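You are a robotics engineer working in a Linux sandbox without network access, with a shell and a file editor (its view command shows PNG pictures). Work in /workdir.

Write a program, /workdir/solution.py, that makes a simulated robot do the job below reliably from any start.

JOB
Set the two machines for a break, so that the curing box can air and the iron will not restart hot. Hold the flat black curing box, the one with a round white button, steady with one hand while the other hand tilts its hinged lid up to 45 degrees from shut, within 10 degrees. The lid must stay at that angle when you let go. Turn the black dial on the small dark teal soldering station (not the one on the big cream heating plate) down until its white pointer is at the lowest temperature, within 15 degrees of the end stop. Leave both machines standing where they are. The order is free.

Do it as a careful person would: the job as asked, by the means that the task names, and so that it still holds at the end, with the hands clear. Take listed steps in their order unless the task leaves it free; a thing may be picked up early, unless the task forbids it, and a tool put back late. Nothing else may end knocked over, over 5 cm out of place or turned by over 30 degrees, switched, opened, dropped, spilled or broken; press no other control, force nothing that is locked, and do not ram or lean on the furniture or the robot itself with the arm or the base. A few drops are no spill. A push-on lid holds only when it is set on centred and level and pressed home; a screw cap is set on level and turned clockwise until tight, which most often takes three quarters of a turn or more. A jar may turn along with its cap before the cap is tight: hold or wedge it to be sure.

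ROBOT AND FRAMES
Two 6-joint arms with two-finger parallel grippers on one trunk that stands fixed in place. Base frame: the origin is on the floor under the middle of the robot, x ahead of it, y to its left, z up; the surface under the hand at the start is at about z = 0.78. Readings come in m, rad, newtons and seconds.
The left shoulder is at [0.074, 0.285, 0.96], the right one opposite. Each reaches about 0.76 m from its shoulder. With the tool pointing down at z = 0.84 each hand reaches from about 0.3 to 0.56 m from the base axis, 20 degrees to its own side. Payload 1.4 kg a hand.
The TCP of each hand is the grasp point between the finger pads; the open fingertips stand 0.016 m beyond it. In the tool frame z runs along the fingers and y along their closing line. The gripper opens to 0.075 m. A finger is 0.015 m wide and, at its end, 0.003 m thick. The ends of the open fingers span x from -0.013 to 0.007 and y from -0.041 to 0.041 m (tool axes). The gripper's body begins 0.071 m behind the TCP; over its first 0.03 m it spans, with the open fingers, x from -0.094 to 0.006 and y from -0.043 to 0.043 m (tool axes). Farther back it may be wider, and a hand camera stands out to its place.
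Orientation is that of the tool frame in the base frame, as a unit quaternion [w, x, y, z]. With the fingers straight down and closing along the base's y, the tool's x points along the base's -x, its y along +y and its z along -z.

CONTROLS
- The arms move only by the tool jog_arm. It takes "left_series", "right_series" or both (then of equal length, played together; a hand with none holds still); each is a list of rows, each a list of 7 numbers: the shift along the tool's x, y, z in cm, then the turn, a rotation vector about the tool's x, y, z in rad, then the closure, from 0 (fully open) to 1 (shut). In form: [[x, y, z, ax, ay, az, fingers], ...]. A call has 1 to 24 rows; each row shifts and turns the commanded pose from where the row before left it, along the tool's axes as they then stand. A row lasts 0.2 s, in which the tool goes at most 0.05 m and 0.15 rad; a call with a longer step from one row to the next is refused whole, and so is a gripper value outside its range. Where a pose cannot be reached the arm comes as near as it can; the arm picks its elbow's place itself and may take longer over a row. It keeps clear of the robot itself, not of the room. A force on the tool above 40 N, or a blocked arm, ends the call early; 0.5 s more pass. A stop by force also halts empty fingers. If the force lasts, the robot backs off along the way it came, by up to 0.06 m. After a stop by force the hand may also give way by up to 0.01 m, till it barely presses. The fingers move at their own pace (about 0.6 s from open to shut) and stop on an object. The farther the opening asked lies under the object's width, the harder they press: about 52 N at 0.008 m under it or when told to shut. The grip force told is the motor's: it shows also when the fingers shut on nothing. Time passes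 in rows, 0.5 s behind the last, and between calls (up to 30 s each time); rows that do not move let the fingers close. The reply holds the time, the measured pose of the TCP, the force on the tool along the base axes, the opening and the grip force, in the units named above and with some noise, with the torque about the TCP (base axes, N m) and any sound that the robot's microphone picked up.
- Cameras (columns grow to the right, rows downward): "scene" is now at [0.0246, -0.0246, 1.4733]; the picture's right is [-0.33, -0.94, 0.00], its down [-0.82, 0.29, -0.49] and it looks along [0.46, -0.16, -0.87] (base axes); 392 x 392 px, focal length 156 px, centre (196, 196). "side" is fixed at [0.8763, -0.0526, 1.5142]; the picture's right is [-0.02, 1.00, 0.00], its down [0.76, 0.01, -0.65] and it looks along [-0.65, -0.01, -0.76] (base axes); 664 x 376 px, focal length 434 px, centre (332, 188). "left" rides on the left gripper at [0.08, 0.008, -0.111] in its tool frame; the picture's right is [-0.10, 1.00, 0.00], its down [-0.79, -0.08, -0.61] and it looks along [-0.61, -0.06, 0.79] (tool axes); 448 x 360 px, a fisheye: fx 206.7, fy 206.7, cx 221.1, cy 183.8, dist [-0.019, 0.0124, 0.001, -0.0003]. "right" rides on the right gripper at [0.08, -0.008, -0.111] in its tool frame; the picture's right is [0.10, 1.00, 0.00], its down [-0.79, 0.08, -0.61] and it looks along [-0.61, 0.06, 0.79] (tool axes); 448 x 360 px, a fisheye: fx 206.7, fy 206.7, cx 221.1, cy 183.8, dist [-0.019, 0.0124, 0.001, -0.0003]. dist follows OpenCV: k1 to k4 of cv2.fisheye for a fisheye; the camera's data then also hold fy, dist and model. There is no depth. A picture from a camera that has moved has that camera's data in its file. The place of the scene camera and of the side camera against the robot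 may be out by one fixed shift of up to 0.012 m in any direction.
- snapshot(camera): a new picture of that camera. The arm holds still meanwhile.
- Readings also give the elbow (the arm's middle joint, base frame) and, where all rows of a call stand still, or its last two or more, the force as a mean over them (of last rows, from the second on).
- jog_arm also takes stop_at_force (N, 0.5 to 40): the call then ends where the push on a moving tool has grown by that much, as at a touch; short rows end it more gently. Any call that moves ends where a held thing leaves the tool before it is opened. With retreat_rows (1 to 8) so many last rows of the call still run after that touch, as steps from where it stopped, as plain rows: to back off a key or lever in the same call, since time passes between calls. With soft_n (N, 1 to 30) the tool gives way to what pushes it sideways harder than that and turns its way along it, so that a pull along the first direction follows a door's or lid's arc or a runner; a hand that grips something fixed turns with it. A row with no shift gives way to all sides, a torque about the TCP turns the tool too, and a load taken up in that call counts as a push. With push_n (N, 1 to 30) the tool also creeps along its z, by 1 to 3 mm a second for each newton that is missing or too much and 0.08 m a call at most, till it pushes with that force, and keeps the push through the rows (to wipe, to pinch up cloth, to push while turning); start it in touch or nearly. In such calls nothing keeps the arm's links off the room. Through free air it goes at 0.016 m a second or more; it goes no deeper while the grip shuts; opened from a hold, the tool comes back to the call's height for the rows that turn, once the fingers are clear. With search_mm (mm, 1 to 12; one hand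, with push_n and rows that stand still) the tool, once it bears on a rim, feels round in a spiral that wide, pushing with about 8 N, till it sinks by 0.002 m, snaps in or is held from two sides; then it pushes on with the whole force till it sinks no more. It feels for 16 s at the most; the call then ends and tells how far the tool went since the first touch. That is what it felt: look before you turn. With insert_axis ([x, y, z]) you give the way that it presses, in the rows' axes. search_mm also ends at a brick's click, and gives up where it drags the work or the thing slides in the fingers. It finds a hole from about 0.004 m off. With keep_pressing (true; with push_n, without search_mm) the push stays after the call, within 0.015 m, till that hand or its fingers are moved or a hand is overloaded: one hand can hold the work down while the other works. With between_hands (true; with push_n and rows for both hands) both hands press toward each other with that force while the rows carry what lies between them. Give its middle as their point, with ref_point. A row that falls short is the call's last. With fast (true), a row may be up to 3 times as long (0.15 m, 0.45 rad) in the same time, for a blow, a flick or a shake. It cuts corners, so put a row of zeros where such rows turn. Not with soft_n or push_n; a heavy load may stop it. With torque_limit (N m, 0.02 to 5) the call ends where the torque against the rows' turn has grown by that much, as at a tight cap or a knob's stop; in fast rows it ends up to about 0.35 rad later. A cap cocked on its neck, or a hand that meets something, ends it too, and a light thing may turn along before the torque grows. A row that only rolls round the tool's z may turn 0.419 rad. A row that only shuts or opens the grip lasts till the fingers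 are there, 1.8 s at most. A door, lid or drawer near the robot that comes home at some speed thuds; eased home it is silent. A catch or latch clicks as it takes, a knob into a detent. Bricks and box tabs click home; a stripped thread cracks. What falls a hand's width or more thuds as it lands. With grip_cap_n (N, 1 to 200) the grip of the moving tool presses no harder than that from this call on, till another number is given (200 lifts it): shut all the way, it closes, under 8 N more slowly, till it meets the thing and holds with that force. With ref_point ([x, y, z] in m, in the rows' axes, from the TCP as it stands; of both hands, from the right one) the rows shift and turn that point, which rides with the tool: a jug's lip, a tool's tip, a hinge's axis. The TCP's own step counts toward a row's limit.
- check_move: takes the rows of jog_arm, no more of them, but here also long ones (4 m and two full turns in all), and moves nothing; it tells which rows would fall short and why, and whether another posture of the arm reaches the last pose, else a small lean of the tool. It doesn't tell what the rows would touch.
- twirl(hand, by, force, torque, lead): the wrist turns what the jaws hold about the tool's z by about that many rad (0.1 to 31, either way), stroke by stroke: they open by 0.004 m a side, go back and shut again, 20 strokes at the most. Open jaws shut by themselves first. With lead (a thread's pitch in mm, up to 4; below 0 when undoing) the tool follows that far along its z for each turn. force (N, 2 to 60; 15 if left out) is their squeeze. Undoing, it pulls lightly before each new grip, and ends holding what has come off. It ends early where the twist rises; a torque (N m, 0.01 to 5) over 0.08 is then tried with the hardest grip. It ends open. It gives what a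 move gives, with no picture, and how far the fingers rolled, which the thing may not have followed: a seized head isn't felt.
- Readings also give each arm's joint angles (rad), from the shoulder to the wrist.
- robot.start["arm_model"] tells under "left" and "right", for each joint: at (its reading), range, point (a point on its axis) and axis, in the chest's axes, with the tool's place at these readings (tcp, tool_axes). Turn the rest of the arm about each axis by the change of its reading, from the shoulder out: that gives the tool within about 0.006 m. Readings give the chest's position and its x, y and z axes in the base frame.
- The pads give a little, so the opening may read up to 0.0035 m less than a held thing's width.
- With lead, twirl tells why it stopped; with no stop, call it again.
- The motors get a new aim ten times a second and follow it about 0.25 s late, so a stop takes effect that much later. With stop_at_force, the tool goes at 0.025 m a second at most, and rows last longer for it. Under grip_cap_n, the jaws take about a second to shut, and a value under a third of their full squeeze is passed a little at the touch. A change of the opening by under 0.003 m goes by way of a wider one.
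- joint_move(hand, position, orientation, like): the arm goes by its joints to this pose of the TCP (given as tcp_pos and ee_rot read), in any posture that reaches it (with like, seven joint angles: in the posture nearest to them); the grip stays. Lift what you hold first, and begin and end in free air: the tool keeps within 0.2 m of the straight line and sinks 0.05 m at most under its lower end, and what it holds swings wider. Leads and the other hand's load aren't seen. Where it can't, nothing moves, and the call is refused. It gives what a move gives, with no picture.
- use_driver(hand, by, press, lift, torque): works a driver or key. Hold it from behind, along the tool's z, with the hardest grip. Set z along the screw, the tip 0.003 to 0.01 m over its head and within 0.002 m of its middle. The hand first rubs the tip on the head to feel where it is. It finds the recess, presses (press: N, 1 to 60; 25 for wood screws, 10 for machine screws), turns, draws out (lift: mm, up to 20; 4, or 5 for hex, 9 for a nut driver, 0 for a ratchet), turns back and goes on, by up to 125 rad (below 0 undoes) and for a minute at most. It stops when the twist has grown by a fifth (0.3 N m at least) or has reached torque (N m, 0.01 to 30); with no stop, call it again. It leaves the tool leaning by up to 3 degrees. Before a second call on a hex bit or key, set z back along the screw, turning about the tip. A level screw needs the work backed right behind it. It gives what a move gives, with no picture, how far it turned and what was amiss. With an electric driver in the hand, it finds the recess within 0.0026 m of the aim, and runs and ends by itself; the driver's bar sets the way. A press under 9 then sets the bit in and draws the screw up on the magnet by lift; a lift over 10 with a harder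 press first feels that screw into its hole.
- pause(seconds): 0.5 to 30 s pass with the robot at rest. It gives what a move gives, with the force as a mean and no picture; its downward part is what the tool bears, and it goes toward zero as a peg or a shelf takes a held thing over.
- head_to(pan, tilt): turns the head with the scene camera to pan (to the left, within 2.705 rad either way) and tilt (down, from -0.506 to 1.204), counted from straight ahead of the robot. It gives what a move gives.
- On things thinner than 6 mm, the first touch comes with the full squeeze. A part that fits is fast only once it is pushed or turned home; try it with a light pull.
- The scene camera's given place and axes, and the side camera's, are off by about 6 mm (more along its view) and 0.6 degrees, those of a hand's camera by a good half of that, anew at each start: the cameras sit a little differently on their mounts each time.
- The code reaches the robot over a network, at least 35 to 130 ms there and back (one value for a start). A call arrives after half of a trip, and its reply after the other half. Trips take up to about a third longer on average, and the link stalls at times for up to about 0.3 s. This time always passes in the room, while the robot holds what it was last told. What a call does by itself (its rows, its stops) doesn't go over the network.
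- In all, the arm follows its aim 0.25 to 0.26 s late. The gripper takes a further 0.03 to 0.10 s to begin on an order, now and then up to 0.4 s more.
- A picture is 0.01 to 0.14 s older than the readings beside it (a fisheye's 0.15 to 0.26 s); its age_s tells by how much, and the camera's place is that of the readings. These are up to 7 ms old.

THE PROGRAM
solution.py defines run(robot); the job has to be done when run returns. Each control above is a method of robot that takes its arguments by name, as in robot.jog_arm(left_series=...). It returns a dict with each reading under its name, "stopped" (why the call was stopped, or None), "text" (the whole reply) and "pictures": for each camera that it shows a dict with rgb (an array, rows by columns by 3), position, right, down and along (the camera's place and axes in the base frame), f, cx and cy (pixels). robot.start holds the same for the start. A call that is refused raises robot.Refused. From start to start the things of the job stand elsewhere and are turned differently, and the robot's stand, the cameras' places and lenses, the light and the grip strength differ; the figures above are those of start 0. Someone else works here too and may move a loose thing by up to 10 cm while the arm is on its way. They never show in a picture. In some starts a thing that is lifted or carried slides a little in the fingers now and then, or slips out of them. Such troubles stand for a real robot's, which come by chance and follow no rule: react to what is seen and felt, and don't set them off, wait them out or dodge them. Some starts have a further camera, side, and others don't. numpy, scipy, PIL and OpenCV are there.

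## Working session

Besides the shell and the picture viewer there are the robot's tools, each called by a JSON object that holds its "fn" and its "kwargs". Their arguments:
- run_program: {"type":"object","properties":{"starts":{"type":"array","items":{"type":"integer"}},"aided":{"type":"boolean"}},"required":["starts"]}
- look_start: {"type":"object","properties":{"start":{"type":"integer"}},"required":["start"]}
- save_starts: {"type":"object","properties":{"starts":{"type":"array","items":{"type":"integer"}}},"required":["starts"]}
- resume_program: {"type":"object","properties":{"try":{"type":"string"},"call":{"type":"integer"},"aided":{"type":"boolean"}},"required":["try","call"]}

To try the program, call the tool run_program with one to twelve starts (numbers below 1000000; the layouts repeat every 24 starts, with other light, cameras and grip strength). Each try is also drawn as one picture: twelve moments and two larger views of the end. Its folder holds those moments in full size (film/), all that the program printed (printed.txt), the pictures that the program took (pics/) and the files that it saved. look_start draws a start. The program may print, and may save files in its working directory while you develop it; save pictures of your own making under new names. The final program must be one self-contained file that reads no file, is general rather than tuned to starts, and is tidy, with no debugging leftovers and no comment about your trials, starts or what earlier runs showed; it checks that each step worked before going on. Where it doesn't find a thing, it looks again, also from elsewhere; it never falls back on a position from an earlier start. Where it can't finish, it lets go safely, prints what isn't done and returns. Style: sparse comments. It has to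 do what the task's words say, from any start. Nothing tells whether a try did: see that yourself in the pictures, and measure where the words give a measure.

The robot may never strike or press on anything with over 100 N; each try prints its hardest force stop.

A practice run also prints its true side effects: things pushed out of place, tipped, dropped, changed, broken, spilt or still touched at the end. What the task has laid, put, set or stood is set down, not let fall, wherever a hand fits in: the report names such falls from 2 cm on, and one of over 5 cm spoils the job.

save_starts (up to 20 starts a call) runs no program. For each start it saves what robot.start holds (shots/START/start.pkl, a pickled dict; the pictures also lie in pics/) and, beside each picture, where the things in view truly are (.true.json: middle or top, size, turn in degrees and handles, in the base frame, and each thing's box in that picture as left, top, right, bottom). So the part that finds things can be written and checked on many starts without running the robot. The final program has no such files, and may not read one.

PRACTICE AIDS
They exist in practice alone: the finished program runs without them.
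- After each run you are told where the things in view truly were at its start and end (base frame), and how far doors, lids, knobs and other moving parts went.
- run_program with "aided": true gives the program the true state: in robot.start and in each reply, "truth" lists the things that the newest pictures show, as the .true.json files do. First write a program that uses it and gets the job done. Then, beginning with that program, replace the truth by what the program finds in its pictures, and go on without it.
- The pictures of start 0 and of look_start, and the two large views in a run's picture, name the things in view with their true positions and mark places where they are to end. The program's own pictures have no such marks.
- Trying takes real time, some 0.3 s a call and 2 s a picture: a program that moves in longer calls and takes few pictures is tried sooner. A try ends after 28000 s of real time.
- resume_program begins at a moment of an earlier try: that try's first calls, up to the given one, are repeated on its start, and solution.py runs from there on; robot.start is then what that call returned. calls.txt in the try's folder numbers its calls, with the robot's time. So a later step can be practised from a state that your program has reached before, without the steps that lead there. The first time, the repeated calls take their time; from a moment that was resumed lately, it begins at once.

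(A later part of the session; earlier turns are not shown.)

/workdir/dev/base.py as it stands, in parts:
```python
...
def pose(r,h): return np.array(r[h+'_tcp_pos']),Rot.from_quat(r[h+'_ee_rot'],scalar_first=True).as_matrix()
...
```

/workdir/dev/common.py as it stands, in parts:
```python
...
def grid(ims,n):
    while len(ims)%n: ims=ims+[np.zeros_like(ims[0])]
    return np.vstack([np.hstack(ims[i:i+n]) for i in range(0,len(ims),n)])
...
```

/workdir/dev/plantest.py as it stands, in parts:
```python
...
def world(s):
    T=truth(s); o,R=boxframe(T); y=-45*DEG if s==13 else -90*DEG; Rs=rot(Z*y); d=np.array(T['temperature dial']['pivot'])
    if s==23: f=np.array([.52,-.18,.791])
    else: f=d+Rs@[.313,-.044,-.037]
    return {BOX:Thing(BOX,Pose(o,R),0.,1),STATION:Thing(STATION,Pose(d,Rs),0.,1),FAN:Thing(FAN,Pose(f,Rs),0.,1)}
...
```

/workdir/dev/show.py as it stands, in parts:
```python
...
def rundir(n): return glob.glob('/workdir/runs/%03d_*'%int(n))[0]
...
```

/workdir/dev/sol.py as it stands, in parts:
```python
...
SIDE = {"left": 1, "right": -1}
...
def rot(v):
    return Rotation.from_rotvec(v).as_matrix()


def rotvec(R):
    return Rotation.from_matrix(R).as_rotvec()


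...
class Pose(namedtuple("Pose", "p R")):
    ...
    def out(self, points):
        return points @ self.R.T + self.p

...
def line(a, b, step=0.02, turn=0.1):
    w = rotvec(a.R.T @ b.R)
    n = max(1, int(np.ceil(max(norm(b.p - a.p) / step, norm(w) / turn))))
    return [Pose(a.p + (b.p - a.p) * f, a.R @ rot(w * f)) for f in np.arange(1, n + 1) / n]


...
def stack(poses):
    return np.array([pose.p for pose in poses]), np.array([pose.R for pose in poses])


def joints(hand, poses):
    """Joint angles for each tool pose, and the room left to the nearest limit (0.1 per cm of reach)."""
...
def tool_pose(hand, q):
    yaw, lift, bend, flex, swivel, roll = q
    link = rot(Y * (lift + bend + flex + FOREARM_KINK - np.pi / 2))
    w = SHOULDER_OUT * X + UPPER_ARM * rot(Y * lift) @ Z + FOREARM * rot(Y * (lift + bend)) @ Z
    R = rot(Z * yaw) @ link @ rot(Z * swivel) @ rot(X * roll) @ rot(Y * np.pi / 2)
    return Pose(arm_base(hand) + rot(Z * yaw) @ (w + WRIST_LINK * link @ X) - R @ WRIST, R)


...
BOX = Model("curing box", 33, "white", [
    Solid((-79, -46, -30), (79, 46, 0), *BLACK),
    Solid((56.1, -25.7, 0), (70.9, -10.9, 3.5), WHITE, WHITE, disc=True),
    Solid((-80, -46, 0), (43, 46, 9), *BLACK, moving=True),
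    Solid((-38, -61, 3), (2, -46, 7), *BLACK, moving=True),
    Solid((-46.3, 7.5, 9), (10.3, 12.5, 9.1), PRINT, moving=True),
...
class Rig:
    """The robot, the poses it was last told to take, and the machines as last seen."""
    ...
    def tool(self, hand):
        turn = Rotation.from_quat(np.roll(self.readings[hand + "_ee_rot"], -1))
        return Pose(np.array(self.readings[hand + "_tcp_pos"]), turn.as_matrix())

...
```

```bash
cd /workdir && cat src/e_job.py dev/wrap.py dev/show.py dev/common.py dev/plantest.py dev/build.sh
```

```text
# ---------------------------------------------------------------- the job

def steer(rig, hand, seen, local, turn, within=0.0015):
    """Bring the fingertips to where `local` has them in the machine's frame, with tool axes `turn`."""
    tip = Z * 0.012
    rig.settle(hand, Pose((seen.pose @ local).out(tip) - turn @ tip, turn), within)


def inspect_dial(rig, hand):
    station = rig.things[STATION]
    rig.travel(hand, inspection_pose(rig, hand, station.pose.p, 0.075))
    view, seen = rig.confirm(hand, station)
    rig.things[STATION] = levelled(view, seen)
    angle = read_dial(view, seen)
    if angle is None:
        raise Setback("the dial's pointer does not show")
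    return seen, angle


def stroke_dial(rig, hand, seen, turn):
    lean, first, stroke = plan_dial(rig.things, hand, turn)
    grasp = dial_grasp(first, lean)
    axes = seen.pose.R @ grasp.R
    rig.width[hand] = 0.05
    rig.travel(hand, seen.pose @ grasp.shifted(0.04 * Z))
    for height in 0.015, 0:
        _, seen = rig.confirm(hand, seen)
        steer(rig, hand, seen, grasp.shifted(height * Z), axes)
    _, seen = rig.confirm(hand, seen)
    rig.grip(hand, 0, grip_cap_n=18)
    if abs(rig.opening(hand) - 2 * DIAL.half[0]) > 0.005:
        raise Setback("the fingers missed the dial")
    start, lead = rig.tool(hand), rig.told[hand].p - rig.tool(hand).p
    centre = start.out(grasp.into(DIAL.mid))
    turns = rot(np.outer(np.linspace(0, stroke, int(stroke / 0.07) + 2)[1:], seen.pose.R[:, 2]))
    rig.play({hand: [Pose(centre + R @ (start.p - centre) + lead, R @ axes) for R in turns]})
    rig.sight(hand, seen)
    rig.grip(hand, 0.05)
    rig.move(hand, raised(hand, rig.told[hand], 0.04))


def turn_dial_down(rig):
    hand = min(SIDE, key=lambda h: norm(rig.things[STATION].pose.p - arm_base(h)))
    for _ in range(3):
        seen, angle = inspect_dial(rig, hand)
        if angle < 6 * DEG:
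            break
        stroke_dial(rig, hand, seen, angle + 4 * DEG)
    park(rig, hand)


def tilt_lid(rig):
    hold, hook = plan_lid(rig.things)
    box = rig.things[BOX]
    at = hold_pose(hold.R)
    rig.width = dict.fromkeys(SIDE, 0.0)
    rig.travel(hold.hand, box.pose @ at.shifted(0.055 * Z))
    _, held = rig.confirm(hold.hand, box)
    axes = rig.told[hold.hand].R
    steer(rig, hold.hand, held, at.shifted(0.015 * Z), axes)
    _, held = rig.confirm(hold.hand, held)
    steer(rig, hold.hand, held, at.shifted(0.008 * Z), axes)
    for _ in range(7):
        rig.move(hold.hand, rig.told[hold.hand].shifted(-0.004 * Z))
    rig.sight(hold.hand, held)
    above, before, under, _ = hook_entry(hook.R, 0)
    rig.travel(hook.hand, box.pose @ above)
    seen = box
    axes = rig.told[hook.hand].R
    for local in before.shifted(0.03 * Z), before, under:
        _, seen = rig.confirm(hook.hand, seen)
        steer(rig, hook.hand, seen, local, axes)
    _, seen = rig.confirm(hook.hand, seen)
    rig.robot.snapshot(camera="side")
    for a in 0, 10, 20, 30, 38, 45:
        steer(rig, hook.hand, seen, hook_pose(hook.R, a * DEG), axes, 0.004)
        if a in (10, 30, 45):
            rig.sight(hook.hand, seen._replace(angle=a * DEG), 0.2)
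            rig.robot.snapshot(camera="side")
    rig.view(hold.hand)
    steer(rig, hook.hand, seen, hook_pose(hook.R, LID_GOAL, 0, 0.008), axes, 0.004)
    steer(rig, hook.hand, seen, hook_entry(hook.R, LID_GOAL)[1], axes, 0.01)
    rig.view(hook.hand)
    rig.move(hold.hand, raised(hold.hand, rig.told[hold.hand], 0.08))
    rig.view(hold.hand)
    rig.things[BOX] = box._replace(angle=LID_GOAL)
    for hand in hook.hand, hold.hand:
        park(rig, hand)
        rig.view(hand)


def run(robot):
    rig = Rig(robot)
    wake_up(rig)
    SURE[BOX] = SURE[STATION] = 0.25
    turn_dial_down(rig)
    tilt_lid(rig)


# ======== development wrapper
import pickle as _pk, time as _tm, traceback as _tb
np.set_printoptions(precision=3, suppress=True, linewidth=170)
_LOG = []; _TXT = []
def dbg(*a): _TXT.append(' '.join(str(x) for x in a))
class _Spy:
    def __init__(s, r): s._r = r; s.start = r.start; s.Refused = r.Refused; s.n = 0; _LOG.append(('start', {}, r.start))
    def __getattr__(s, k):
        def f(**kw):
            r = getattr(s._r, k)(**kw); s.n += k != 'check_move'; _LOG.append((k, kw, r))
            return r
        return f
def _hook():
    op, os_ = Rig.play, Rig.sight
    def play(s, paths, **o):
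        try: op(s, paths, **o)
        finally:
            for h in paths:
                r = s.readings
                dbg(f"#{s.robot.n} t={r['time']:.1f} {h[0]} n={len(paths[h])}", s.told[h].p, 'err', (1000*(s.tool(h).p-s.told[h].p)).round(1), (rotvec(s.tool(h).R@s.told[h].R.T)/DEG).round(1), 'F', r[h+'_contact_force'], 'w', r[h+'_grip_width'], r['stopped'] or '')
    def sight(s, hand, thing, play=1e-4):
        _LOG.append(('sight', dict(hand=hand, name=thing.model.name, p=thing.pose.p, R=thing.pose.R, angle=thing.angle, play=play, mount=s.mount[hand]), None))
        v, t = os_(s, hand, thing, play)
        _LOG.append(('seen', dict(p=t.pose.p, R=t.pose.R, angle=t.angle, support=t.support), None))
        dbg(f'  #{s.robot.n} SEE {hand[0]} {t.model.name} {t.support:.2f}', t.pose.p, 'd', (1000*(t.pose.p-thing.pose.p)).round(1), (rotvec(t.pose.R@thing.pose.R.T)/DEG).round(1), 'ang %.1f' % (t.angle/DEG), 'tcp', (1000*t.pose.into(s.tool(hand).p)).round(1))
        return v, t
    Rig.play, Rig.sight = play, sight
    def tap(name, show):
        f = globals().get(name)
        if f:
            def g(*a, **k):
                t = _tm.process_time(); r = f(*a, **k); dbg('  ', name, '%.1fs' % (_tm.process_time()-t), show(r, *a)); return r
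            globals()[name] = g
    tap('detect', lambda r, *a: r and (r.model.name, r.pose.p, round(float(r.pose.yaw/DEG)), round(float(r.support), 2)))
    tap('mount_error', lambda r, *a: r*1000)
    tap('read_dial', lambda r, *a: r and round(r/DEG, 1))
    for n in ('plan_dial', 'plan_lid'): tap(n, lambda r, *a: '')
_hook()
_run = run
def run(robot):
    try: _run(_Spy(robot))
    except Exception: print(_tb.format_exc()[-900:])
    finally:
        _pk.dump(_LOG, open('log.pkl', 'wb')); open('dbg.txt', 'w').write('\n'.join(_TXT)+'\n')
import sys
from common import *
from sol import *
np.set_printoptions(precision=3,suppress=True,linewidth=170)
MOD={m.name:m for m in(BOX,STATION,FAN)}
def rundir(n): return glob.glob('/workdir/runs/%03d_*'%int(n))[0]
def shots(n):
    L=pickle.load(open(rundir(n)+'/log.pkl','rb')); out=[]; k=-1; ask=None
    class R: start=L[0][2]
    g=Rig(R)
    for name,kw,r in L:
        if name=='sight': ask=kw; g.mount[kw['hand']]=kw['mount']; continue
        if name=='seen': out[-1]['seen']=Thing(out[-1]['ask'].model,Pose(kw['p'],kw['R']),kw['angle'],kw['support']); continue
        k+=name!='check_move'
        if 'left_tcp_pos' in r: g.readings=r
        if name=='snapshot':
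            h=kw['camera']; d=dict(k=k,hand=h,pic=r['pictures'][h],ask=None,seen=None,truth=r.get('truth'))
            if h in SIDE:
                v=View(d['pic'],g.tool(h).R@g.mount[h]); v.rgb=d['pic']['rgb']; v.hide_own_hand(g.tool(h),g.opening(h)); v.hide_balls(g.balls(OTHER[h])); d.update(view=v,tool=g.tool(h),width=g.opening(h))
                if ask: d.update(ask=Thing(MOD[ask['name']],Pose(ask['p'],ask['R']),ask['angle'],0),play=ask['play'])
                ask=None
            out.append(d)
    return out
def draw(view,th,size=380,label='',dots=True,tool=None):
    c=view.centre; k=size/430
    if th:
        uv=view.project(th.pose.out(th.model.shape(th.angle))); u=np.clip(uv,0,[448,360]); c=(u.min(0)+u.max(0))/2; k=size/(np.ptp(u,axis=0).max()*1.2+10)
    im=cv2.warpAffine(view.rgb,np.c_[np.eye(2)*k,size/2-k*c],(size,size),flags=cv2.INTER_CUBIC)
    im=np.clip(330*(im/255.)**.55,0,255).astype(np.uint8)[:,:,::-1].copy()
    if th and dots:
        keep,n,step=th.model.edges(view,th.pose,th.angle)
        if len(keep):
            off,conf=nearest_edges(view,uv[keep],n,step,2)
            for p,g in zip(uv[keep],conf*np.exp(-(off/1.2)**2)):
                x,y=np.round((p-c)*k+size/2).astype(int); cv2.rectangle(im,(x,y),(x+1,y+1),(0,255,0) if g>.4 else (0,0,255),-1)
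        label+=' %.2f a%.0f'%(th.support,th.angle/DEG)
    cv2.putText(im,label,(3,14),0,0.45,(0,255,255),1); return im
if __name__=='__main__':
    S=shots(sys.argv[1]); ks=list(map(int,sys.argv[2:])); ims=[]; last=None
    for d in S:
        last=d['seen'] or d['ask'] or last
        if ks and d['k'] not in ks: continue
        if 'view' in d: ims.append(draw(d['view'],d['seen'] or d['ask'],label=f"{d['k']} {d['hand']}"))
        else:
            u,v=project(d['pic'],last.pose.p+[0,0,.03]); ims.append(gam(cv2.warpAffine(d['pic']['rgb'],np.array([[2,0,190-2*u],[0,2,250-2*v]]),(380,380),flags=cv2.INTER_CUBIC),.5)[:,:,::-1])
    cv2.imwrite('/workdir/dev/out/a.png',grid(ims[:12],4)); print([(d['k'],d['hand'][0]) for d in S])
import pickle,json,glob,numpy as np, cv2
def truth(s):
    T={}
    for f in glob.glob(f'/workdir/shots/{s}/pics/*.true.json'):
        for t in json.load(open(f))['things']:
            T.setdefault(t['name'],t)
            T[t['name']].setdefault('cams',[]).append(f.split('_')[-1].split('.')[0])
    return T
def start(s): return pickle.load(open(f'/workdir/shots/{s}/start.pkl','rb'))
def project(c,P):
    P=np.asarray(P,float)
    R=np.array([c['right'],c['down'],c['along']],float)
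    q=(P-np.asarray(c['position']))@R.T
    if c.get('model')=='fisheye':
        r=np.hypot(q[...,0],q[...,1]); th=np.arctan2(r,q[...,2]); k=c['dist']
        td=th*(1+k[0]*th**2+k[1]*th**4+k[2]*th**6+k[3]*th**8)
        s=td/np.maximum(r,1e-9)
        return np.stack([c['cx']+c['f']*q[...,0]*s,c['cy']+c['fy']*q[...,1]*s],-1)
    z=np.maximum(q[...,2],1e-6)
    return np.stack([c['cx']+c['f']*q[...,0]/z,c['cy']+c['f']*q[...,1]/z],-1)
def ortho(c,cx,cy,z,half,res,img=None):
    n=int(2*half/res)
    u=(np.arange(n)-n/2+.5)*res
    X=cx-u[:,None]+0*u[None,:]; Y=cy-u[None,:]+0*u[:,None]
    uv=project(c,np.stack([X,Y,0*X+z],-1)).astype(np.float32)
    return cv2.remap(c['rgb'] if img is None else img,uv[...,0]-.5,uv[...,1]-.5,cv2.INTER_CUBIC)
def gam(im,g=0.55): return (255*(im/255.)**g).astype(np.uint8)
def grid(ims,n):
    while len(ims)%n: ims=ims+[np.zeros_like(ims[0])]
    return np.vstack([np.hstack(ims[i:i+n]) for i in range(0,len(ims),n)])
def pic(path):
    c=json.load(open(path+'.json')); c['rgb']=cv2.imread(path+'.png')[:,:,::-1].copy()
    for k in('position','right','down','along'): c[k]=np.array(c[k])
    return c
def boxframe(T):
    l=T['curing box lid']; a=np.array(l['axis']); u=-a/np.linalg.norm(a); b=T['UV curing box']
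    y=np.radians(b['yaw']); u2=np.array([np.cos(y),np.sin(y),u[2]]); u=u+u2; u/=np.linalg.norm(u)
    v=np.cross([0,0,1],u); v/=np.linalg.norm(v); w=np.cross(u,v)
    return np.array(b['centre'])+0.015*w,np.array([u,v,w]).T
def plane(c,o,a,b,ra,rb,res,g=.5,gain=1.,tick=0.01):
    A=np.arange(ra[0],ra[1],res); B=np.arange(rb[0],rb[1],res)
    uv=project(c,np.asarray(o)+A[None,:,None]*np.asarray(a)+B[:,None,None]*np.asarray(b)).astype(np.float32)
    im=cv2.remap(c['rgb'],uv[...,0]-.5,uv[...,1]-.5,cv2.INTER_CUBIC)
    im=np.clip(gam(im,g)*gain,0,255).astype(np.uint8)[:,:,::-1].copy()
    for x in np.arange(np.ceil(ra[0]/tick),ra[1]/tick):
        for y in np.arange(np.ceil(rb[0]/tick),rb[1]/tick):
            cv2.circle(im,(int(round((x*tick-ra[0])/res)),int(round((y*tick-rb[0])/res))),1,(0,0,255) if x==0 or y==0 else ((255,0,0) if x%5==0 and y%5==0 else (0,160,0)),-1)
    return im
from common import *
from sol import *
import time,sys
np.set_printoptions(precision=3,suppress=True)
def world(s):
    T=truth(s); o,R=boxframe(T); y=-45*DEG if s==13 else -90*DEG; Rs=rot(Z*y); d=np.array(T['temperature dial']['pivot'])
    if s==23: f=np.array([.52,-.18,.791])
    else: f=d+Rs@[.313,-.044,-.037]
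    return {BOX:Thing(BOX,Pose(o,R),0.,1),STATION:Thing(STATION,Pose(d,Rs),0.,1),FAN:Thing(FAN,Pose(f,Rs),0.,1)}
def ang(R):
    h=np.arctan2(R[1,2],R[0,2]); l=np.arccos(-R[2,2]); return np.round(np.array([h,l,rotvec(aim(h,l).T@R)[2]])/DEG).astype(int)
if __name__=='__main__':
  for s in map(int,sys.argv[1:]) if sys.argv[1:] else range(24):
    W=world(s); t=time.time(); b=W[BOX].pose
    print(s,b.p[:2],round(b.yaw/DEG),'dial',np.round(np.array(plan_dial(W,'left',75*DEG))/DEG),end=' ')
    try:
        a,k=plan_lid(W)
        g=lambda o:[int(1000*W[m].gaps(o.balls).min()) for m in(STATION,FAN)]
        print('hold',a.hand[0],ang(b.R@a.R),'%.1f'%a.cost,g(a),'hook',ang(b.R@k.R),'%.1f'%k.cost,g(k),'spare %.0f gap %.0f'%(1000*hook_entry(k.R,0)[3],1000*arms_gap(a.balls,k.balls)),'%.1fs'%(time.time()-t))
    except Setback as e: print(e)
cd /workdir; cat src/[a-e]_*.py > dev/sol.py; cat dev/sol.py $1 dev/wrap.py > solution.py
```

```bash
cd /workdir && bash dev/build.sh && cd dev && python show.py 5 77 90 94 95 103 104 114 115 121 122 134 137; cat ../runs/005_start0/dbg.txt | cut -c1-170 | tail -75
```

```text
[(4, 'l'), (6, 'r'), (9, 'l'), (11, 'r'), (14, 'l'), (17, 'l'), (24, 'l'), (28, 'l'), (32, 'l'), (37, 'l'), (40, 'l'), (45, 'l'), (49, 'l'), (53, 'l'), (58, 'l'), (62, 'r'), (66, 'r'), (77, 'r'), (80, 'l'), (85, 'l'), (90, 'l'), (94, 'l'), (95, 's'), (103, 'l'), (104, 's'), (114, 'l'), (115, 's'), (121, 'l'), (122, 's'), (124, 'r'), (128, 'l'), (131, 'r'), (134, 'l'), (137, 'r')]
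   read_dial 0.0s 6.7
   plan_dial 0.1s 
#38 t=45.6 l n=1 [0.613 0.036 0.889] err [ -2.2   0.9 -11. ] [0.9 1.1 0.4] F [14.2, -6.7, 1.1] w 0.0503 
  #40 SEE l soldering station 0.70 [0.619 0.031 0.828] d [ 0.6 -1.4  0.3] [ 0.1 -0.4  0. ] ang 0.0 tcp [-5.5 -7.4 49.3]
#41 t=48.0 l n=3 [0.614 0.035 0.864] err [-0.2  1.1 -1.7] [0.5 0.4 0.4] F [-3.0, 1.5, -1.5] w 0.0503 
#42 t=48.8 l n=1 [0.614 0.034 0.866] err [-0.6  1.6 -3.1] [0.4 0.2 0.4] F [0.2, -0.1, -0.8] w 0.0503 
#43 t=49.6 l n=1 [0.615 0.033 0.867] err [-0.7  1.7 -3. ] [0.4 0.1 0.3] F [-4.4, 2.4, -0.6] w 0.0503 
  #45 SEE l soldering station 0.67 [0.619 0.031 0.828] d [-0.4 -0.9 -0.1] [-0.2 -0.2  0.4] ang 0.0 tcp [-3.8 -4.2 36.2]
#46 t=51.8 l n=2 [0.614 0.034 0.849] err [ 0.7 -0.1  5.3] [ 0.1 -0.4  0.3] F [9.9, -4.0, 1.2] w 0.0503 
#47 t=52.6 l n=1 [0.613 0.034 0.844] err [0.7 0.5 4.9] [ 0.2 -0.2  0.4] F [3.8, -1.3, 2.1] w 0.0503 
  #49 SEE l soldering station 0.66 [0.619 0.03  0.828] d [ 0.1 -0.3  0. ] [-0.2 -0.7 -0.6] ang 0.0 tcp [-4.  -4.3 21.3]
#50 t=56.5 l n=1 [0.613 0.034 0.844] err [ 0.5 -0.1  4.6] [-0.1 -0.2  0. ] F [-4.3, 2.0, 1.7] w 0.0236 
#51 t=57.7 l n=3 [0.613 0.033 0.844] err [1.1 0.3 4.5] [ 0.  -0.4 -1.5] F [-10.5, 5.0, 0.7] w 0.0237 
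  #53 SEE l soldering station 0.53 [0.619 0.031 0.828] d [ 0.4  0.8 -0. ] [ 0.3 -0.8 -0.1] ang 0.0 tcp [-1.1 -4.8 20.8]
#54 t=60.3 l n=1 [0.613 0.033 0.844] err [ 1.  -0.6  4.7] [-0.2 -0.3 -1.7] F [0.9, 0.0, 0.5] w 0.0504 
#55 t=61.5 l n=3 [0.613 0.033 0.884] err [ -1.2   1.8 -10.6] [ 0.3  1.1 -0.6] F [-4.8, 1.8, -2.5] w 0.0504 
#56 t=62.2 l n=1 [0.618 0.033 0.903] err [ 1.1 -1.5  8.3] [-0.2 -0.8  0.1] F [-10.5, 4.1, -0.9] w 0.0504 
  #58 SEE l soldering station 0.79 [0.618 0.033 0.827] d [-0.2  0.3 -1.1] [-0.6  0.1  0.1] ang 0.0 tcp [ 2.5  1.3 84.7]
   read_dial 0.0s 5.4
#59 t=66.5 l n=12 [0.357 0.255 1.03 ] err [5.  0.1 0.8] [-0.  -0.3 -0.2] F [5.1, -0.9, 3.1] w 0.0504 
   plan_lid 1.2s 
#60 t=69.8 r n=8 [ 0.563 -0.202  0.884] err [0.5 2.1 6.2] [-0.1 -0.2 -0.2] F [-7.2, 1.4, -0.1] w 0.0001 
  #62 SEE r curing box 0.65 [ 0.549 -0.113  0.82 ] d [-14.9  17.3   6.8] [ 0.8 -1.9 -0.7] ang -0.0 tcp [80.  35.6 70.3]
#63 t=72.5 r n=4 [ 0.547 -0.185  0.85 ] err [ 2.4 -0.4  6.9] [ 0.3 -0.7  0.4] F [0.9, -0.8, 2.1] w 0.0001 
#64 t=73.2 r n=1 [ 0.545 -0.185  0.844] err [ 2.3 -0.6  6.6] [ 0.3 -0.7  0.3] F [1.5, -1.2, 3.2] w 0.0001 
  #66 SEE r curing box 0.60 [ 0.546 -0.112  0.822] d [-3.   1.6  2.5] [ 0.4 -0.4  0.3] ang -0.0 tcp [71.  18.  29.5]
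#67 t=75.3 r n=1 [ 0.544 -0.184  0.845] err [ 2.6 -0.5  5.5] [ 0.3 -0.6  0.3] F [0.4, -1.2, 1.4] w 0.0001 
#68 t=76.1 r n=1 [ 0.542 -0.183  0.84 ] err [ 2.1 -0.2  6.4] [ 0.3 -0.6  0.4] F [1.4, -1.6, 2.7] w 0.0001 
#69 t=76.8 r n=1 [ 0.542 -0.183  0.836] err [ 1.9 -0.2  7.2] [ 0.3 -0.7  0.3] F [0.2, -1.5, 2.2] w 0.0001 
#70 t=77.8 r n=1 [ 0.542 -0.183  0.832] err [2.2 0.4 6.5] [ 0.3 -0.7  0.3] F [1.2, -1.4, 2.1] w 0.0001 
#71 t=78.6 r n=1 [ 0.542 -0.183  0.828] err [3.6 0.8 8.4] [ 0.3 -1.   0.4] F [0.6, 0.2, 1.6] w 0.0001 
#72 t=79.4 r n=1 [ 0.542 -0.183  0.824] err [ 6.5  1.5 12.2] [ 0.4 -1.8  0.4] F [0.7, -0.9, 2.8] w 0.0001 
#73 t=80.2 r n=1 [ 0.542 -0.183  0.82 ] err [ 9.8  1.6 15.9] [ 0.6 -2.9  0.4] F [-0.1, -0.5, 3.9] w 0.0001 
#74 t=80.9 r n=1 [ 0.542 -0.183  0.816] err [12.8  2.1 19.9] [ 0.6 -3.6  0.4] F [-0.2, -0.3, 4.5] w 0.0001 
#75 t=81.7 r n=1 [ 0.542 -0.183  0.812] err [15.1  2.3 23.6] [ 0.7 -4.3  0.3] F [0.0, 0.1, 3.4] w 0.0001 
  #77 SEE r curing box 0.46 [ 0.546 -0.112  0.822] d [ 0.2 -0.1 -0.3] [ 1.1 -0.  -1.5] ang -0.0 tcp [63.7 28.1 15.5]
#78 t=86.3 l n=14 [ 0.479 -0.107  0.855] err [-1.   2.7  4.6] [-0.1  0.3 -0.4] F [-3.7, 5.0, 2.2] w 0.0001 
  #80 SEE l curing box 0.78 [ 0.549 -0.122  0.814] d [-15.    8.1   0.6] [-0.2  1.  -0.2] ang -0.0 tcp [ -2.5 -74.   44.5]
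#81 t=88.8 l n=3 [ 0.464 -0.099  0.837] err [2.  0.8 5.9] [-0.2  0.2 -0.5] F [0.7, -0.3, 2.2] w 0.0001 
#82 t=89.5 l n=1 [ 0.462 -0.1    0.832] err [2.7 0.3 7.9] [-0.4 -0.1 -0.4] F [-0.3, 1.3, 3.1] w 0.0001 
#83 t=90.3 l n=1 [ 0.461 -0.099  0.83 ] err [2.6 0.2 8.3] [-0.4 -0.1 -0.4] F [0.3, -0.3, 2.1] w 0.0001 
  #85 SEE l curing box 0.68 [ 0.548 -0.123  0.815] d [-1.2 -0.1  1. ] [ 0.  -0.3  0.5] ang -0.0 tcp [ -6.3 -86.7  22.3]
#86 t=92.5 l n=2 [ 0.462 -0.1    0.808] err [1.5 0.5 6.4] [-0.2  0.2 -0.5] F [-0.6, 1.3, 3.0] w 0.0001 
#87 t=93.3 l n=1 [ 0.461 -0.1    0.802] err [3.  0.1 7.9] [-0.4 -0.  -0.5] F [0.0, 0.7, 1.8] w 0.0001 
#88 t=94.0 l n=1 [ 0.459 -0.1    0.8  ] err [ 2.6 -0.3  7.8] [-0.4 -0.  -0.5] F [0.3, 0.9, 3.2] w 0.0001 
  #90 SEE l curing box 0.68 [ 0.548 -0.122  0.815] d [0.7 0.2 0.2] [ 0.1  0.4 -0.1] ang 0.0 tcp [ -4.7 -88.7  -8.5]
#91 t=96.5 l n=3 [ 0.486 -0.104  0.808] err [-1.1  0.8  6.1] [-0.4 -0.2 -0.1] F [-5.1, 4.2, 3.2] w 0.0001 
#92 t=97.3 l n=1 [ 0.487 -0.105  0.803] err [-1.7  1.2  4.3] [-0.   0.1  0. ] F [-3.7, 2.5, 1.3] w 0.0001 
  #94 SEE l curing box 0.69 [ 0.549 -0.12   0.816] d [1.1 2.6 0.8] [ 0.  -0.1  0.5] ang 0.0 tcp [ -3.7 -65.2  -9.7]
#96 t=99.6 l n=2 [ 0.488 -0.102  0.816] err [-1.1  1.  -8.2] [0.4 0.5 0.2] F [0.9, -1.0, -2.7] w 0.0001 
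#97 t=100.4 l n=1 [ 0.489 -0.103  0.823] err [-2.   2.8 -8.6] [0.5 0.7 0.1] F [-0.3, 0.1, -2.2] w 0.0001 
#98 t=101.4 l n=2 [ 0.488 -0.102  0.836] err [ -2.9   3.4 -10.8] [0.8 1.  0. ] F [0.8, -1.1, -4.3] w 0.0001 
#99 t=102.2 l n=1 [ 0.491 -0.105  0.846] err [ -5.4   5.9 -16. ] [ 1.3  1.5 -0. ] F [-1.0, 0.7, -3.0] w 0.0001 
#100 t=102.9 l n=1 [ 0.493 -0.108  0.852] err [ -7.3   8.3 -19.8] [2.  2.3 0. ] F [-1.7, 0.7, -3.1] w 0.0001 
#101 t=103.7 l n=1 [ 0.495 -0.11   0.856] err [ -8.3   9.4 -21.4] [2.5 2.6 0. ] F [-2.9, 2.1, -1.8] w 0.0001 
  #103 SEE l curing box 0.63 [ 0.553 -0.122  0.817] d [ 3.8 -2.3  1.2] [ 1.4  0.9 -0.3] ang 6.9 tcp [ -8.1 -69.9  14.9]
#105 t=105.9 l n=1 [ 0.494 -0.103  0.854] err [ -5.5   3.5 -13.3] [ 1.7  1.8 -0. ] F [5.1, -6.1, -3.8] w 0.0001 
#106 t=106.6 l n=1 [ 0.498 -0.106  0.866] err [ -8.2   6.3 -20.1] [ 2.1  2.3 -0. ] F [-3.4, 0.7, -3.4] w 0.0001 
#107 t=107.4 l n=1 [ 0.501 -0.109  0.873] err [ -8.7   6.9 -22. ] [ 2.3  2.6 -0. ] F [-1.6, 1.2, -2.6] w 0.0001 
#108 t=108.1 l n=1 [ 0.502 -0.105  0.87 ] err [ -7.2   3.8 -15.1] [ 2.   2.2 -0.1] F [1.8, -4.5, -0.5] w 0.0001 
#109 t=108.9 l n=1 [ 0.509 -0.108  0.883] err [ -8.2   5.8 -20.4] [ 2.1  2.3 -0.1] F [-3.4, 1.5, -2.3] w 0.0001 
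#110 t=109.7 l n=1 [ 0.51  -0.11   0.889] err [ -5.8   4.2 -15.7] [ 1.4  1.6 -0.1] F [-1.7, -0.3, -3.0] w 0.0001 
#111 t=110.4 l n=1 [ 0.508 -0.109  0.886] err [ -3.2   2.5 -11.6] [1.3 1.5 0. ] F [1.9, -3.2, -0.2] w 0.0001 
#112 t=111.2 l n=1 [ 0.506 -0.107  0.882] err [ -2.2   2.6 -10.4] [1.2 1.4 0. ] F [4.0, -4.2, -0.1] w 0.0001 
  #114 SEE l curing box 0.75 [ 0.552 -0.12   0.815] d [ 2.9 -0.2 -0.4] [ 0.6  0.1 -2.7] ang 30.6 tcp [ -3.5 -52.2  55. ]
#116 t=113.3 l n=1 [ 0.511 -0.106  0.881] err [ -6.4   2.8 -10.6] [ 1.   1.5 -0.2] F [-5.7, 4.0, -0.7] w 0.0001 
#117 t=114.1 l n=1 [ 0.517 -0.109  0.891] err [-4.2  2.2 -6.8] [0.5 0.8 0. ] F [-2.7, 2.0, -2.4] w 0.0001 
#118 t=114.9 l n=1 [ 0.519 -0.108  0.892] err [-4.5  1.8 -6.1] [ 0.5  0.7 -0.1] F [-3.7, 2.0, -1.3] w 0.0001 
#119 t=115.6 l n=1 [ 0.523 -0.109  0.897] err [-3.6  2.4 -3.8] [0.3 0.7 0. ] F [-5.2, 3.9, -1.5] w 0.0001 
  #121 SEE l curing box 0.64 [ 0.551 -0.119  0.814] d [ 1.8  0.7 -1.6] [-0.6 -0.7 -2.9] ang 47.4 tcp [ -3.1 -34.   79.6]
#125 t=119.1 l n=2 [ 0.513 -0.107  0.886] err [ 0.4  1.8 -3.3] [ 0.4  0.6 -0.2] F [1.5, -1.4, 0.2] w 0.0001 
#126 t=120.3 l n=3 [ 0.492 -0.103  0.91 ] err [ 3.   0.1 -1.8] [-0.1  0.2 -0.3] F [6.0, -4.8, -2.2] w 0.0001 
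#129 t=122.8 r n=4 [ 0.542 -0.183  0.892] err [-3.2  0.7 -6.9] [0.3 0.7 0.5] F [0.8, 0.3, -2.0] w 0.0001 
#132 t=127.1 l n=13 [0.357 0.255 1.03 ] err [3.8 0.6 1.9] [ 0.3 -0.7  0.2] F [0.7, -2.0, 0.6] w 0.0001 
#135 t=130.4 r n=8 [ 0.357 -0.255  1.03 ] err [2.7 0.3 0.2] [ 0.1 -0.2  0.4] F [4.3, -0.3, 2.9] w 0.0001 
```

View /workdir/dev/out/a.png

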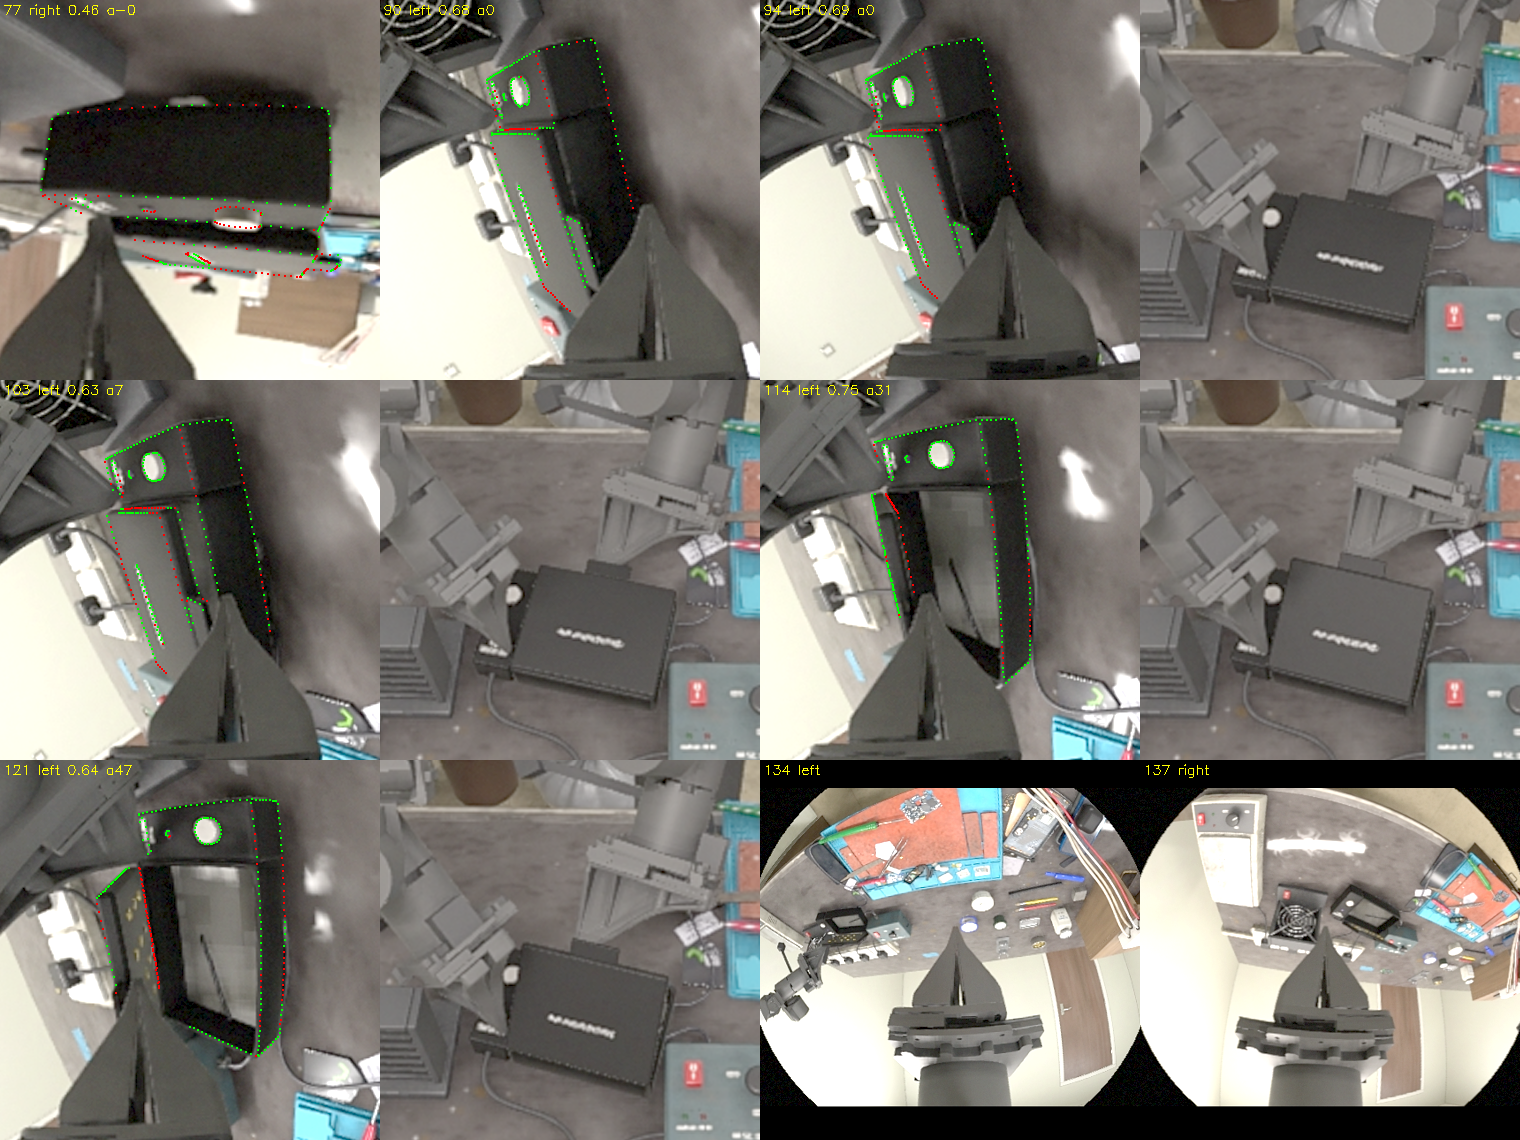

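```bash
cd /workdir/dev && cat > stiff.py <<'E'
from show import *
def jac(hand,q):
    a=tool_pose(hand,q); J=[]
    for k in range(6):
        b=tool_pose(hand,q+1e-6*np.eye(6)[k]); J.append(np.r_[b.p-a.p,rotvec(b.R@a.R.T)]/1e-6)
    return np.array(J).T
def series(n):
    L=pickle.load(open(rundir(n)+'/log.pkl','rb'))
    class R: start=L[0][2]
    g=Rig(R); out=[]; k=0
    for name,kw,r in L[1:]:
        if r is None: continue
        k+=1
        if name!='jog_arm': continue
        g.readings=r
        for h in SIDE:
            if h+'_series' in kw:
                for row in kw[h+'_series']: g.told[h]=g.told[h]@Pose(np.array(row[:3])/100,rot(row[3:6]))
                q=np.array(r[h+'_joint angles']); qc=joints(h,[g.told[h]])[0][0]; qr=joints(h,[g.tool(h)])[0][0]
                tau=jac(h,qr).T@np.r_[r[h+'_contact_force'],r[h+'_moment']]
                out.append((k,h,qr-qc,tau,qr))
    return out
if __name__=='__main__':
    o=series(5); D=np.array([x[2] for x in o]); T=np.array([x[3] for x in o])
    for j in range(6):
        A=np.c_[D[:,j],np.ones(len(D))]; c=np.linalg.lstsq(A,T[:,j],rcond=None)[0]; print(j,c,np.std(T[:,j]-A@c),np.percentile(D[:40,j],[3,50,97]))
    for x in o:
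        if 60<=x[0]<=75 or 91<=x[0]<=126: print(x[0],x[1][0],(x[2]*1000).round(),x[3].round(2))
E
python stiff.py
```

```text
0 [56.92  -0.109] 0.4714577490483608 [-0.005 -0.002  0.004]
1 [51.538  0.117] 1.0002157604659068 [-0.019 -0.006  0.017]
2 [90.719  0.104] 1.1148260181081908 [-0.015 -0.006  0.018]
3 [-11.987   0.172] 1.0308998831003202 [-0.017  0.005  0.014]
4 [-3.313 -0.012] 0.15922433968320546 [-0.025  0.007  0.014]
5 [6.526 0.003] 0.12205012413638759 [-0.007 -0.002  0.025]
60 r [  6. -11.  -7.  10.  -7.   7.] [1.29 0.58 2.17 1.44 0.46 0.34]
63 r [-4. -9. -9.  8. 10. -7.] [-0.44 -1.02 -0.91 -0.35  0.   -0.02]
64 r [-5. -9. -7.  6. 10. -5.] [-0.72 -1.59 -1.45 -0.58 -0.08 -0.07]
67 r [ -4.  -5. -10.   8.   9.  -5.] [-0.58 -0.73 -0.59 -0.26 -0.08 -0.09]
68 r [-3. -9. -9. 10. 10. -7.] [-0.86 -1.36 -1.25 -0.52 -0.1  -0.09]
69 r [ -4. -12.  -5.   7.   9.  -4.] [-0.7  -0.98 -0.67 -0.21 -0.09 -0.05]
70 r [ -2. -10.  -6.   4.   8.  -3.] [-0.75 -1.09 -1.02 -0.44 -0.12 -0.1 ]
71 r [ -1. -12. -10.   5.   8.  -4.] [ 0.09 -0.79 -0.69 -0.27  0.13 -0.01]
72 r [ -0. -16. -12.  -2.   7.  -3.] [-0.47 -1.39 -1.1  -0.44  0.01 -0.05]
73 r [ -2. -20. -12. -17.   9.  -3.] [-0.22 -1.8  -1.18 -0.42  0.14  0.01]
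74 r [ -1. -23. -18. -20.   9.  -4.] [-0.11 -2.12 -1.39 -0.52  0.18 -0.01]
75 r [ -1. -29. -17. -30.   8.  -1.] [ 0.05 -1.63 -1.12 -0.44  0.14 -0.02]
91 l [  1. -19.  14.  -1.  -4.   0.] [-0.24 -0.96  0.85  0.31  0.    0.02]
92 l [ -0. -17.  11.   8.  -1.  -2.] [-0.41 -0.04  1.    0.47 -0.08  0.08]
96 l [-1. 16. -1. -4.  2. -3.] [-0.03  1.24  0.48  0.21 -0.03 -0.01]
97 l [ 1. 12.  8. -5. -1. -2.] [-0.05  1.21  0.85  0.39 -0.02  0.04]
98 l [ 1. 13.  9. -1. -2. -1.] [-0.05  2.12  1.07  0.46 -0.01  0.01]
99 l [ 2. 15. 20.  1. -3.  0.] [-0.06  1.78  1.46  0.68 -0.04  0.07]
100 l [ 2. 15. 22. 16. -3. -1.] [-0.31  1.8   1.56  0.68 -0.09  0.05]
101 l [ 2. 15. 20. 28. -1.  0.] [-0.23  1.35  1.7   0.81 -0.07  0.08]
105 l [-3. 14.  0. 30.  2. -1.] [-0.48  1.35 -0.86 -0.46 -0.16 -0.09]
106 l [-2. 17. 17. 23.  0. -3.] [-0.98  2.12  2.09  0.96 -0.26  0.12]
107 l [-2. 18. 16. 28. -1. -3.] [-0.05  1.58  1.5   0.68  0.02  0.07]
108 l [-4. 13.  1. 40.  1. -2.] [-1.17 -0.1  -1.05 -0.56 -0.34 -0.12]
109 l [-2. 16. 18. 21.  0. -1.] [-0.67  1.67  1.94  1.   -0.17  0.17]
110 l [-2. 12. 18.  8.  0. -1.] [-0.75  1.77  1.45  0.66 -0.19  0.08]
111 l [-1. 14. -2. 22.  0. -2.] [-0.63 -0.08 -0.82 -0.43 -0.17 -0.05]
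112 l [ 1. 14. -6. 24. -2. -0.] [-0.16 -0.3  -1.46 -0.77 -0.05 -0.17]
116 l [-3.  3. 14. 15. -3. -4.] [-0.45  1.08  2.31  1.31 -0.06  0.21]
117 l [-2. -0. 16.  2.  0. -4.] [-0.15  1.53  1.77  0.85 -0.03  0.1 ]
118 l [-3. -2. 18.  0. -1. -3.] [-0.53  1.01  1.59  0.84 -0.1   0.13]
119 l [-1. -6. 16.  3. -1. -4.] [-0.29  1.21  2.22  1.2  -0.05  0.17]
125 l [ 5.  5. -6. 12. -7.  4.] [-0.05 -0.15 -0.52 -0.24 -0.05 -0.03]
126 l [  7.  10.  -9.  -2. -12.   6.] [ 0.24  0.75 -1.22 -0.89 -0.03 -0.12]
```

```bash
cd /workdir/dev && cat > lay.py <<'E'
from plantest import *
def top(W,extra=(),size=380,label=''):
    im=np.full((size,size,3),255,np.uint8); k=size/0.62; c=np.array([.47,-.05]) if W[BOX].pose.p[1]<.2 else np.array([.3,.3])
    px=lambda P:np.int32(np.round(np.stack([size/2-(P[...,1]-c[1])*k,size/2-(P[...,0]-c[0])*k],-1)))
    for x in np.arange(0,.9,.1): cv2.line(im,px(np.array([x,-1,0])),px(np.array([x,1,0])),(230,230,230)); cv2.putText(im,'%.1f'%x,(0,int(px(np.array([x,0,0]))[1])),0,.35,(0,0,0))
    for y in np.arange(-.6,.7,.1): cv2.line(im,px(np.array([0,y,0])),px(np.array([1,y,0])),(230,230,230) if abs(y)>.01 else (180,180,180))
    for t in W.values():
        for s in t.model.solids:
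            if s.flat: continue
            P=t.pose.out(np.array([[s.lo[0],s.lo[1],0],[s.hi[0],s.lo[1],0],[s.hi[0],s.hi[1],0],[s.lo[0],s.hi[1],0]])); cv2.polylines(im,[px(P)],True,(0,0,0))
    for (C,r),col in extra:
        for p,rr in zip(C[0],r): cv2.circle(im,px(p),int(rr*k),col)
    cv2.putText(im,label,(30,14),0,.5,(0,0,255)); return im
if __name__=='__main__':
    cv2.imwrite('out/a.png',grid([top(world(s),size=260,label=str(s)) for s in range(24)],6))
E
python lay.py; python plantest.py
```

```text
0 [ 0.544 -0.119] -101 dial [45. 27. 75.] hold r [51 50  0] 2.2 [142, 21] hook [-21  55 -90] 1.3 [100, 118] spare 19 gap 65 1.3s
1 [ 0.541 -0.117] -103 dial [45. 27. 75.] hold r [51 45  0] 1.7 [141, 24] hook [-21  50 -90] 1.3 [95, 127] spare 17 gap 63 1.3s
2 [ 0.414 -0.142] -30 dial [39. 31. 75.] hold l [-96  65 -75] 8.5 [52, 46] hook [64 50 90] 1.4 [253, 122] spare 17 gap 101 0.7s
3 [ 0.558 -0.047] 1 dial [39. 31. 75.] the two hands cannot both get at the curing box
4 [ 0.526 -0.085] 13 dial [39. 31. 75.] the two hands cannot both get at the curing box
5 [ 0.536 -0.058] -171 dial [39. 31. 75.] hold r [-3 36 25] 0.9 [134, 92] hook [-47  55 -59] 2.9 [22, 138] spare 15 gap 44 0.8s
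6 [ 0.534 -0.103] -170 dial [45. 27. 75.] hold r [22 26 75] 0.8 [133, 61] hook [-60  55  91] 3.0 [15, 144] spare 16 gap 50 1.1s
7 [ 0.489 -0.019] -106 dial [21. 34. 75.] hold r [48 45  0] 1.6 [145, 29] hook [-37  55  75] 1.4 [97, 127] spare 17 gap 49 1.5s
8 [ 0.544 -0.07 ] -98 dial [39. 31. 75.] hold r [40 50  0] 2.5 [142, 22] hook [-17  55 -90] 1.3 [102, 114] spare 19 gap 51 1.4s
9 [ 0.483 -0.002] -171 dial [21. 34. 75.] hold r [ 79  35 -27] 1.0 [132, 68] hook [-45  56 -59] 2.8 [24, 144] spare 15 gap 50 0.9s
10 [ 0.403 -0.094] -53 dial [39. 31. 75.] hold r [76 45 25] 1.5 [182, 50] hook [ 1 55 60] 2.8 [230, 178] spare 15 gap 42 1.4s
11 [ 0.549 -0.069] -67 dial [39. 31. 75.] the two hands cannot both get at the curing box
12 [ 0.544 -0.123] -93 dial [45. 27. 75.] hold r [ 50  55 -50] 3.6 [144, 27] hook [-21  55 -90] 2.1 [106, 105] spare 17 gap 42 1.4s
13 [0.357 0.335] -87 dial [15. 46. 75.] hold r [50 45 25] 1.6 [146, 50] hook [ -23   45 -105] 3.4 [29, 128] spare 14 gap 65 1.0s
14 [ 0.516 -0.073] 4 dial [39. 31. 75.] hold l [-69  50 -25] 4.7 [26, 117] hook [56 60 60] 4.1 [145, 27] spare 17 gap 81 0.5s
15 [ 0.363 -0.148] -21 dial [33. 25. 75.] hold l [-101   50  -25] 3.5 [71, 79] hook [77 50 90] 1.4 [231, 94] spare 17 gap 69 0.6s
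16 [ 0.491 -0.019] -104 dial [21. 34. 75.] hold r [48 45  0] 1.7 [143, 25] hook [-37  55  75] 1.4 [98, 125] spare 17 gap 52 1.5s
17 [ 0.541 -0.118] -115 dial [45. 27. 75.] hold r [51 45  0] 1.3 [145, 34] hook [-31  50 -90] 1.3 [81, 129] spare 17 gap 67 1.3s
18 [ 0.46  -0.039] -8 dial [21. 34. 75.] hold l [-85  45 -25] 3.2 [37, 88] hook [63 55 75] 1.7 [153, 26] spare 17 gap 74 0.8s
19 [ 0.41  -0.122] -42 dial [39. 31. 75.] hold r [87 45 25] 1.5 [188, 32] hook [ 0 55 90] 6.7 [243, 157] spare 12 gap 36 1.2s
20 [ 0.489 -0.021] -115 dial [21. 34. 75.] hold r [48 45  0] 1.3 [149, 35] hook [-47  55  75] 1.4 [88, 127] spare 17 gap 52 1.5s
21 [ 0.538 -0.068] -106 dial [39. 31. 75.] hold r [56 45  0] 1.5 [144, 27] hook [-38  55  75] 1.4 [98, 128] spare 17 gap 52 1.4s
22 [ 0.553 -0.069] -64 dial [39. 31. 75.] the two hands cannot both get at the curing box
23 [0.476 0.004] -144 dial [24. 35. 75.] hold r [36 21 75] 0.7 [147, 34] hook [-65  55 -89] 1.3 [39, 154] spare 18 gap 67 1.5s
```

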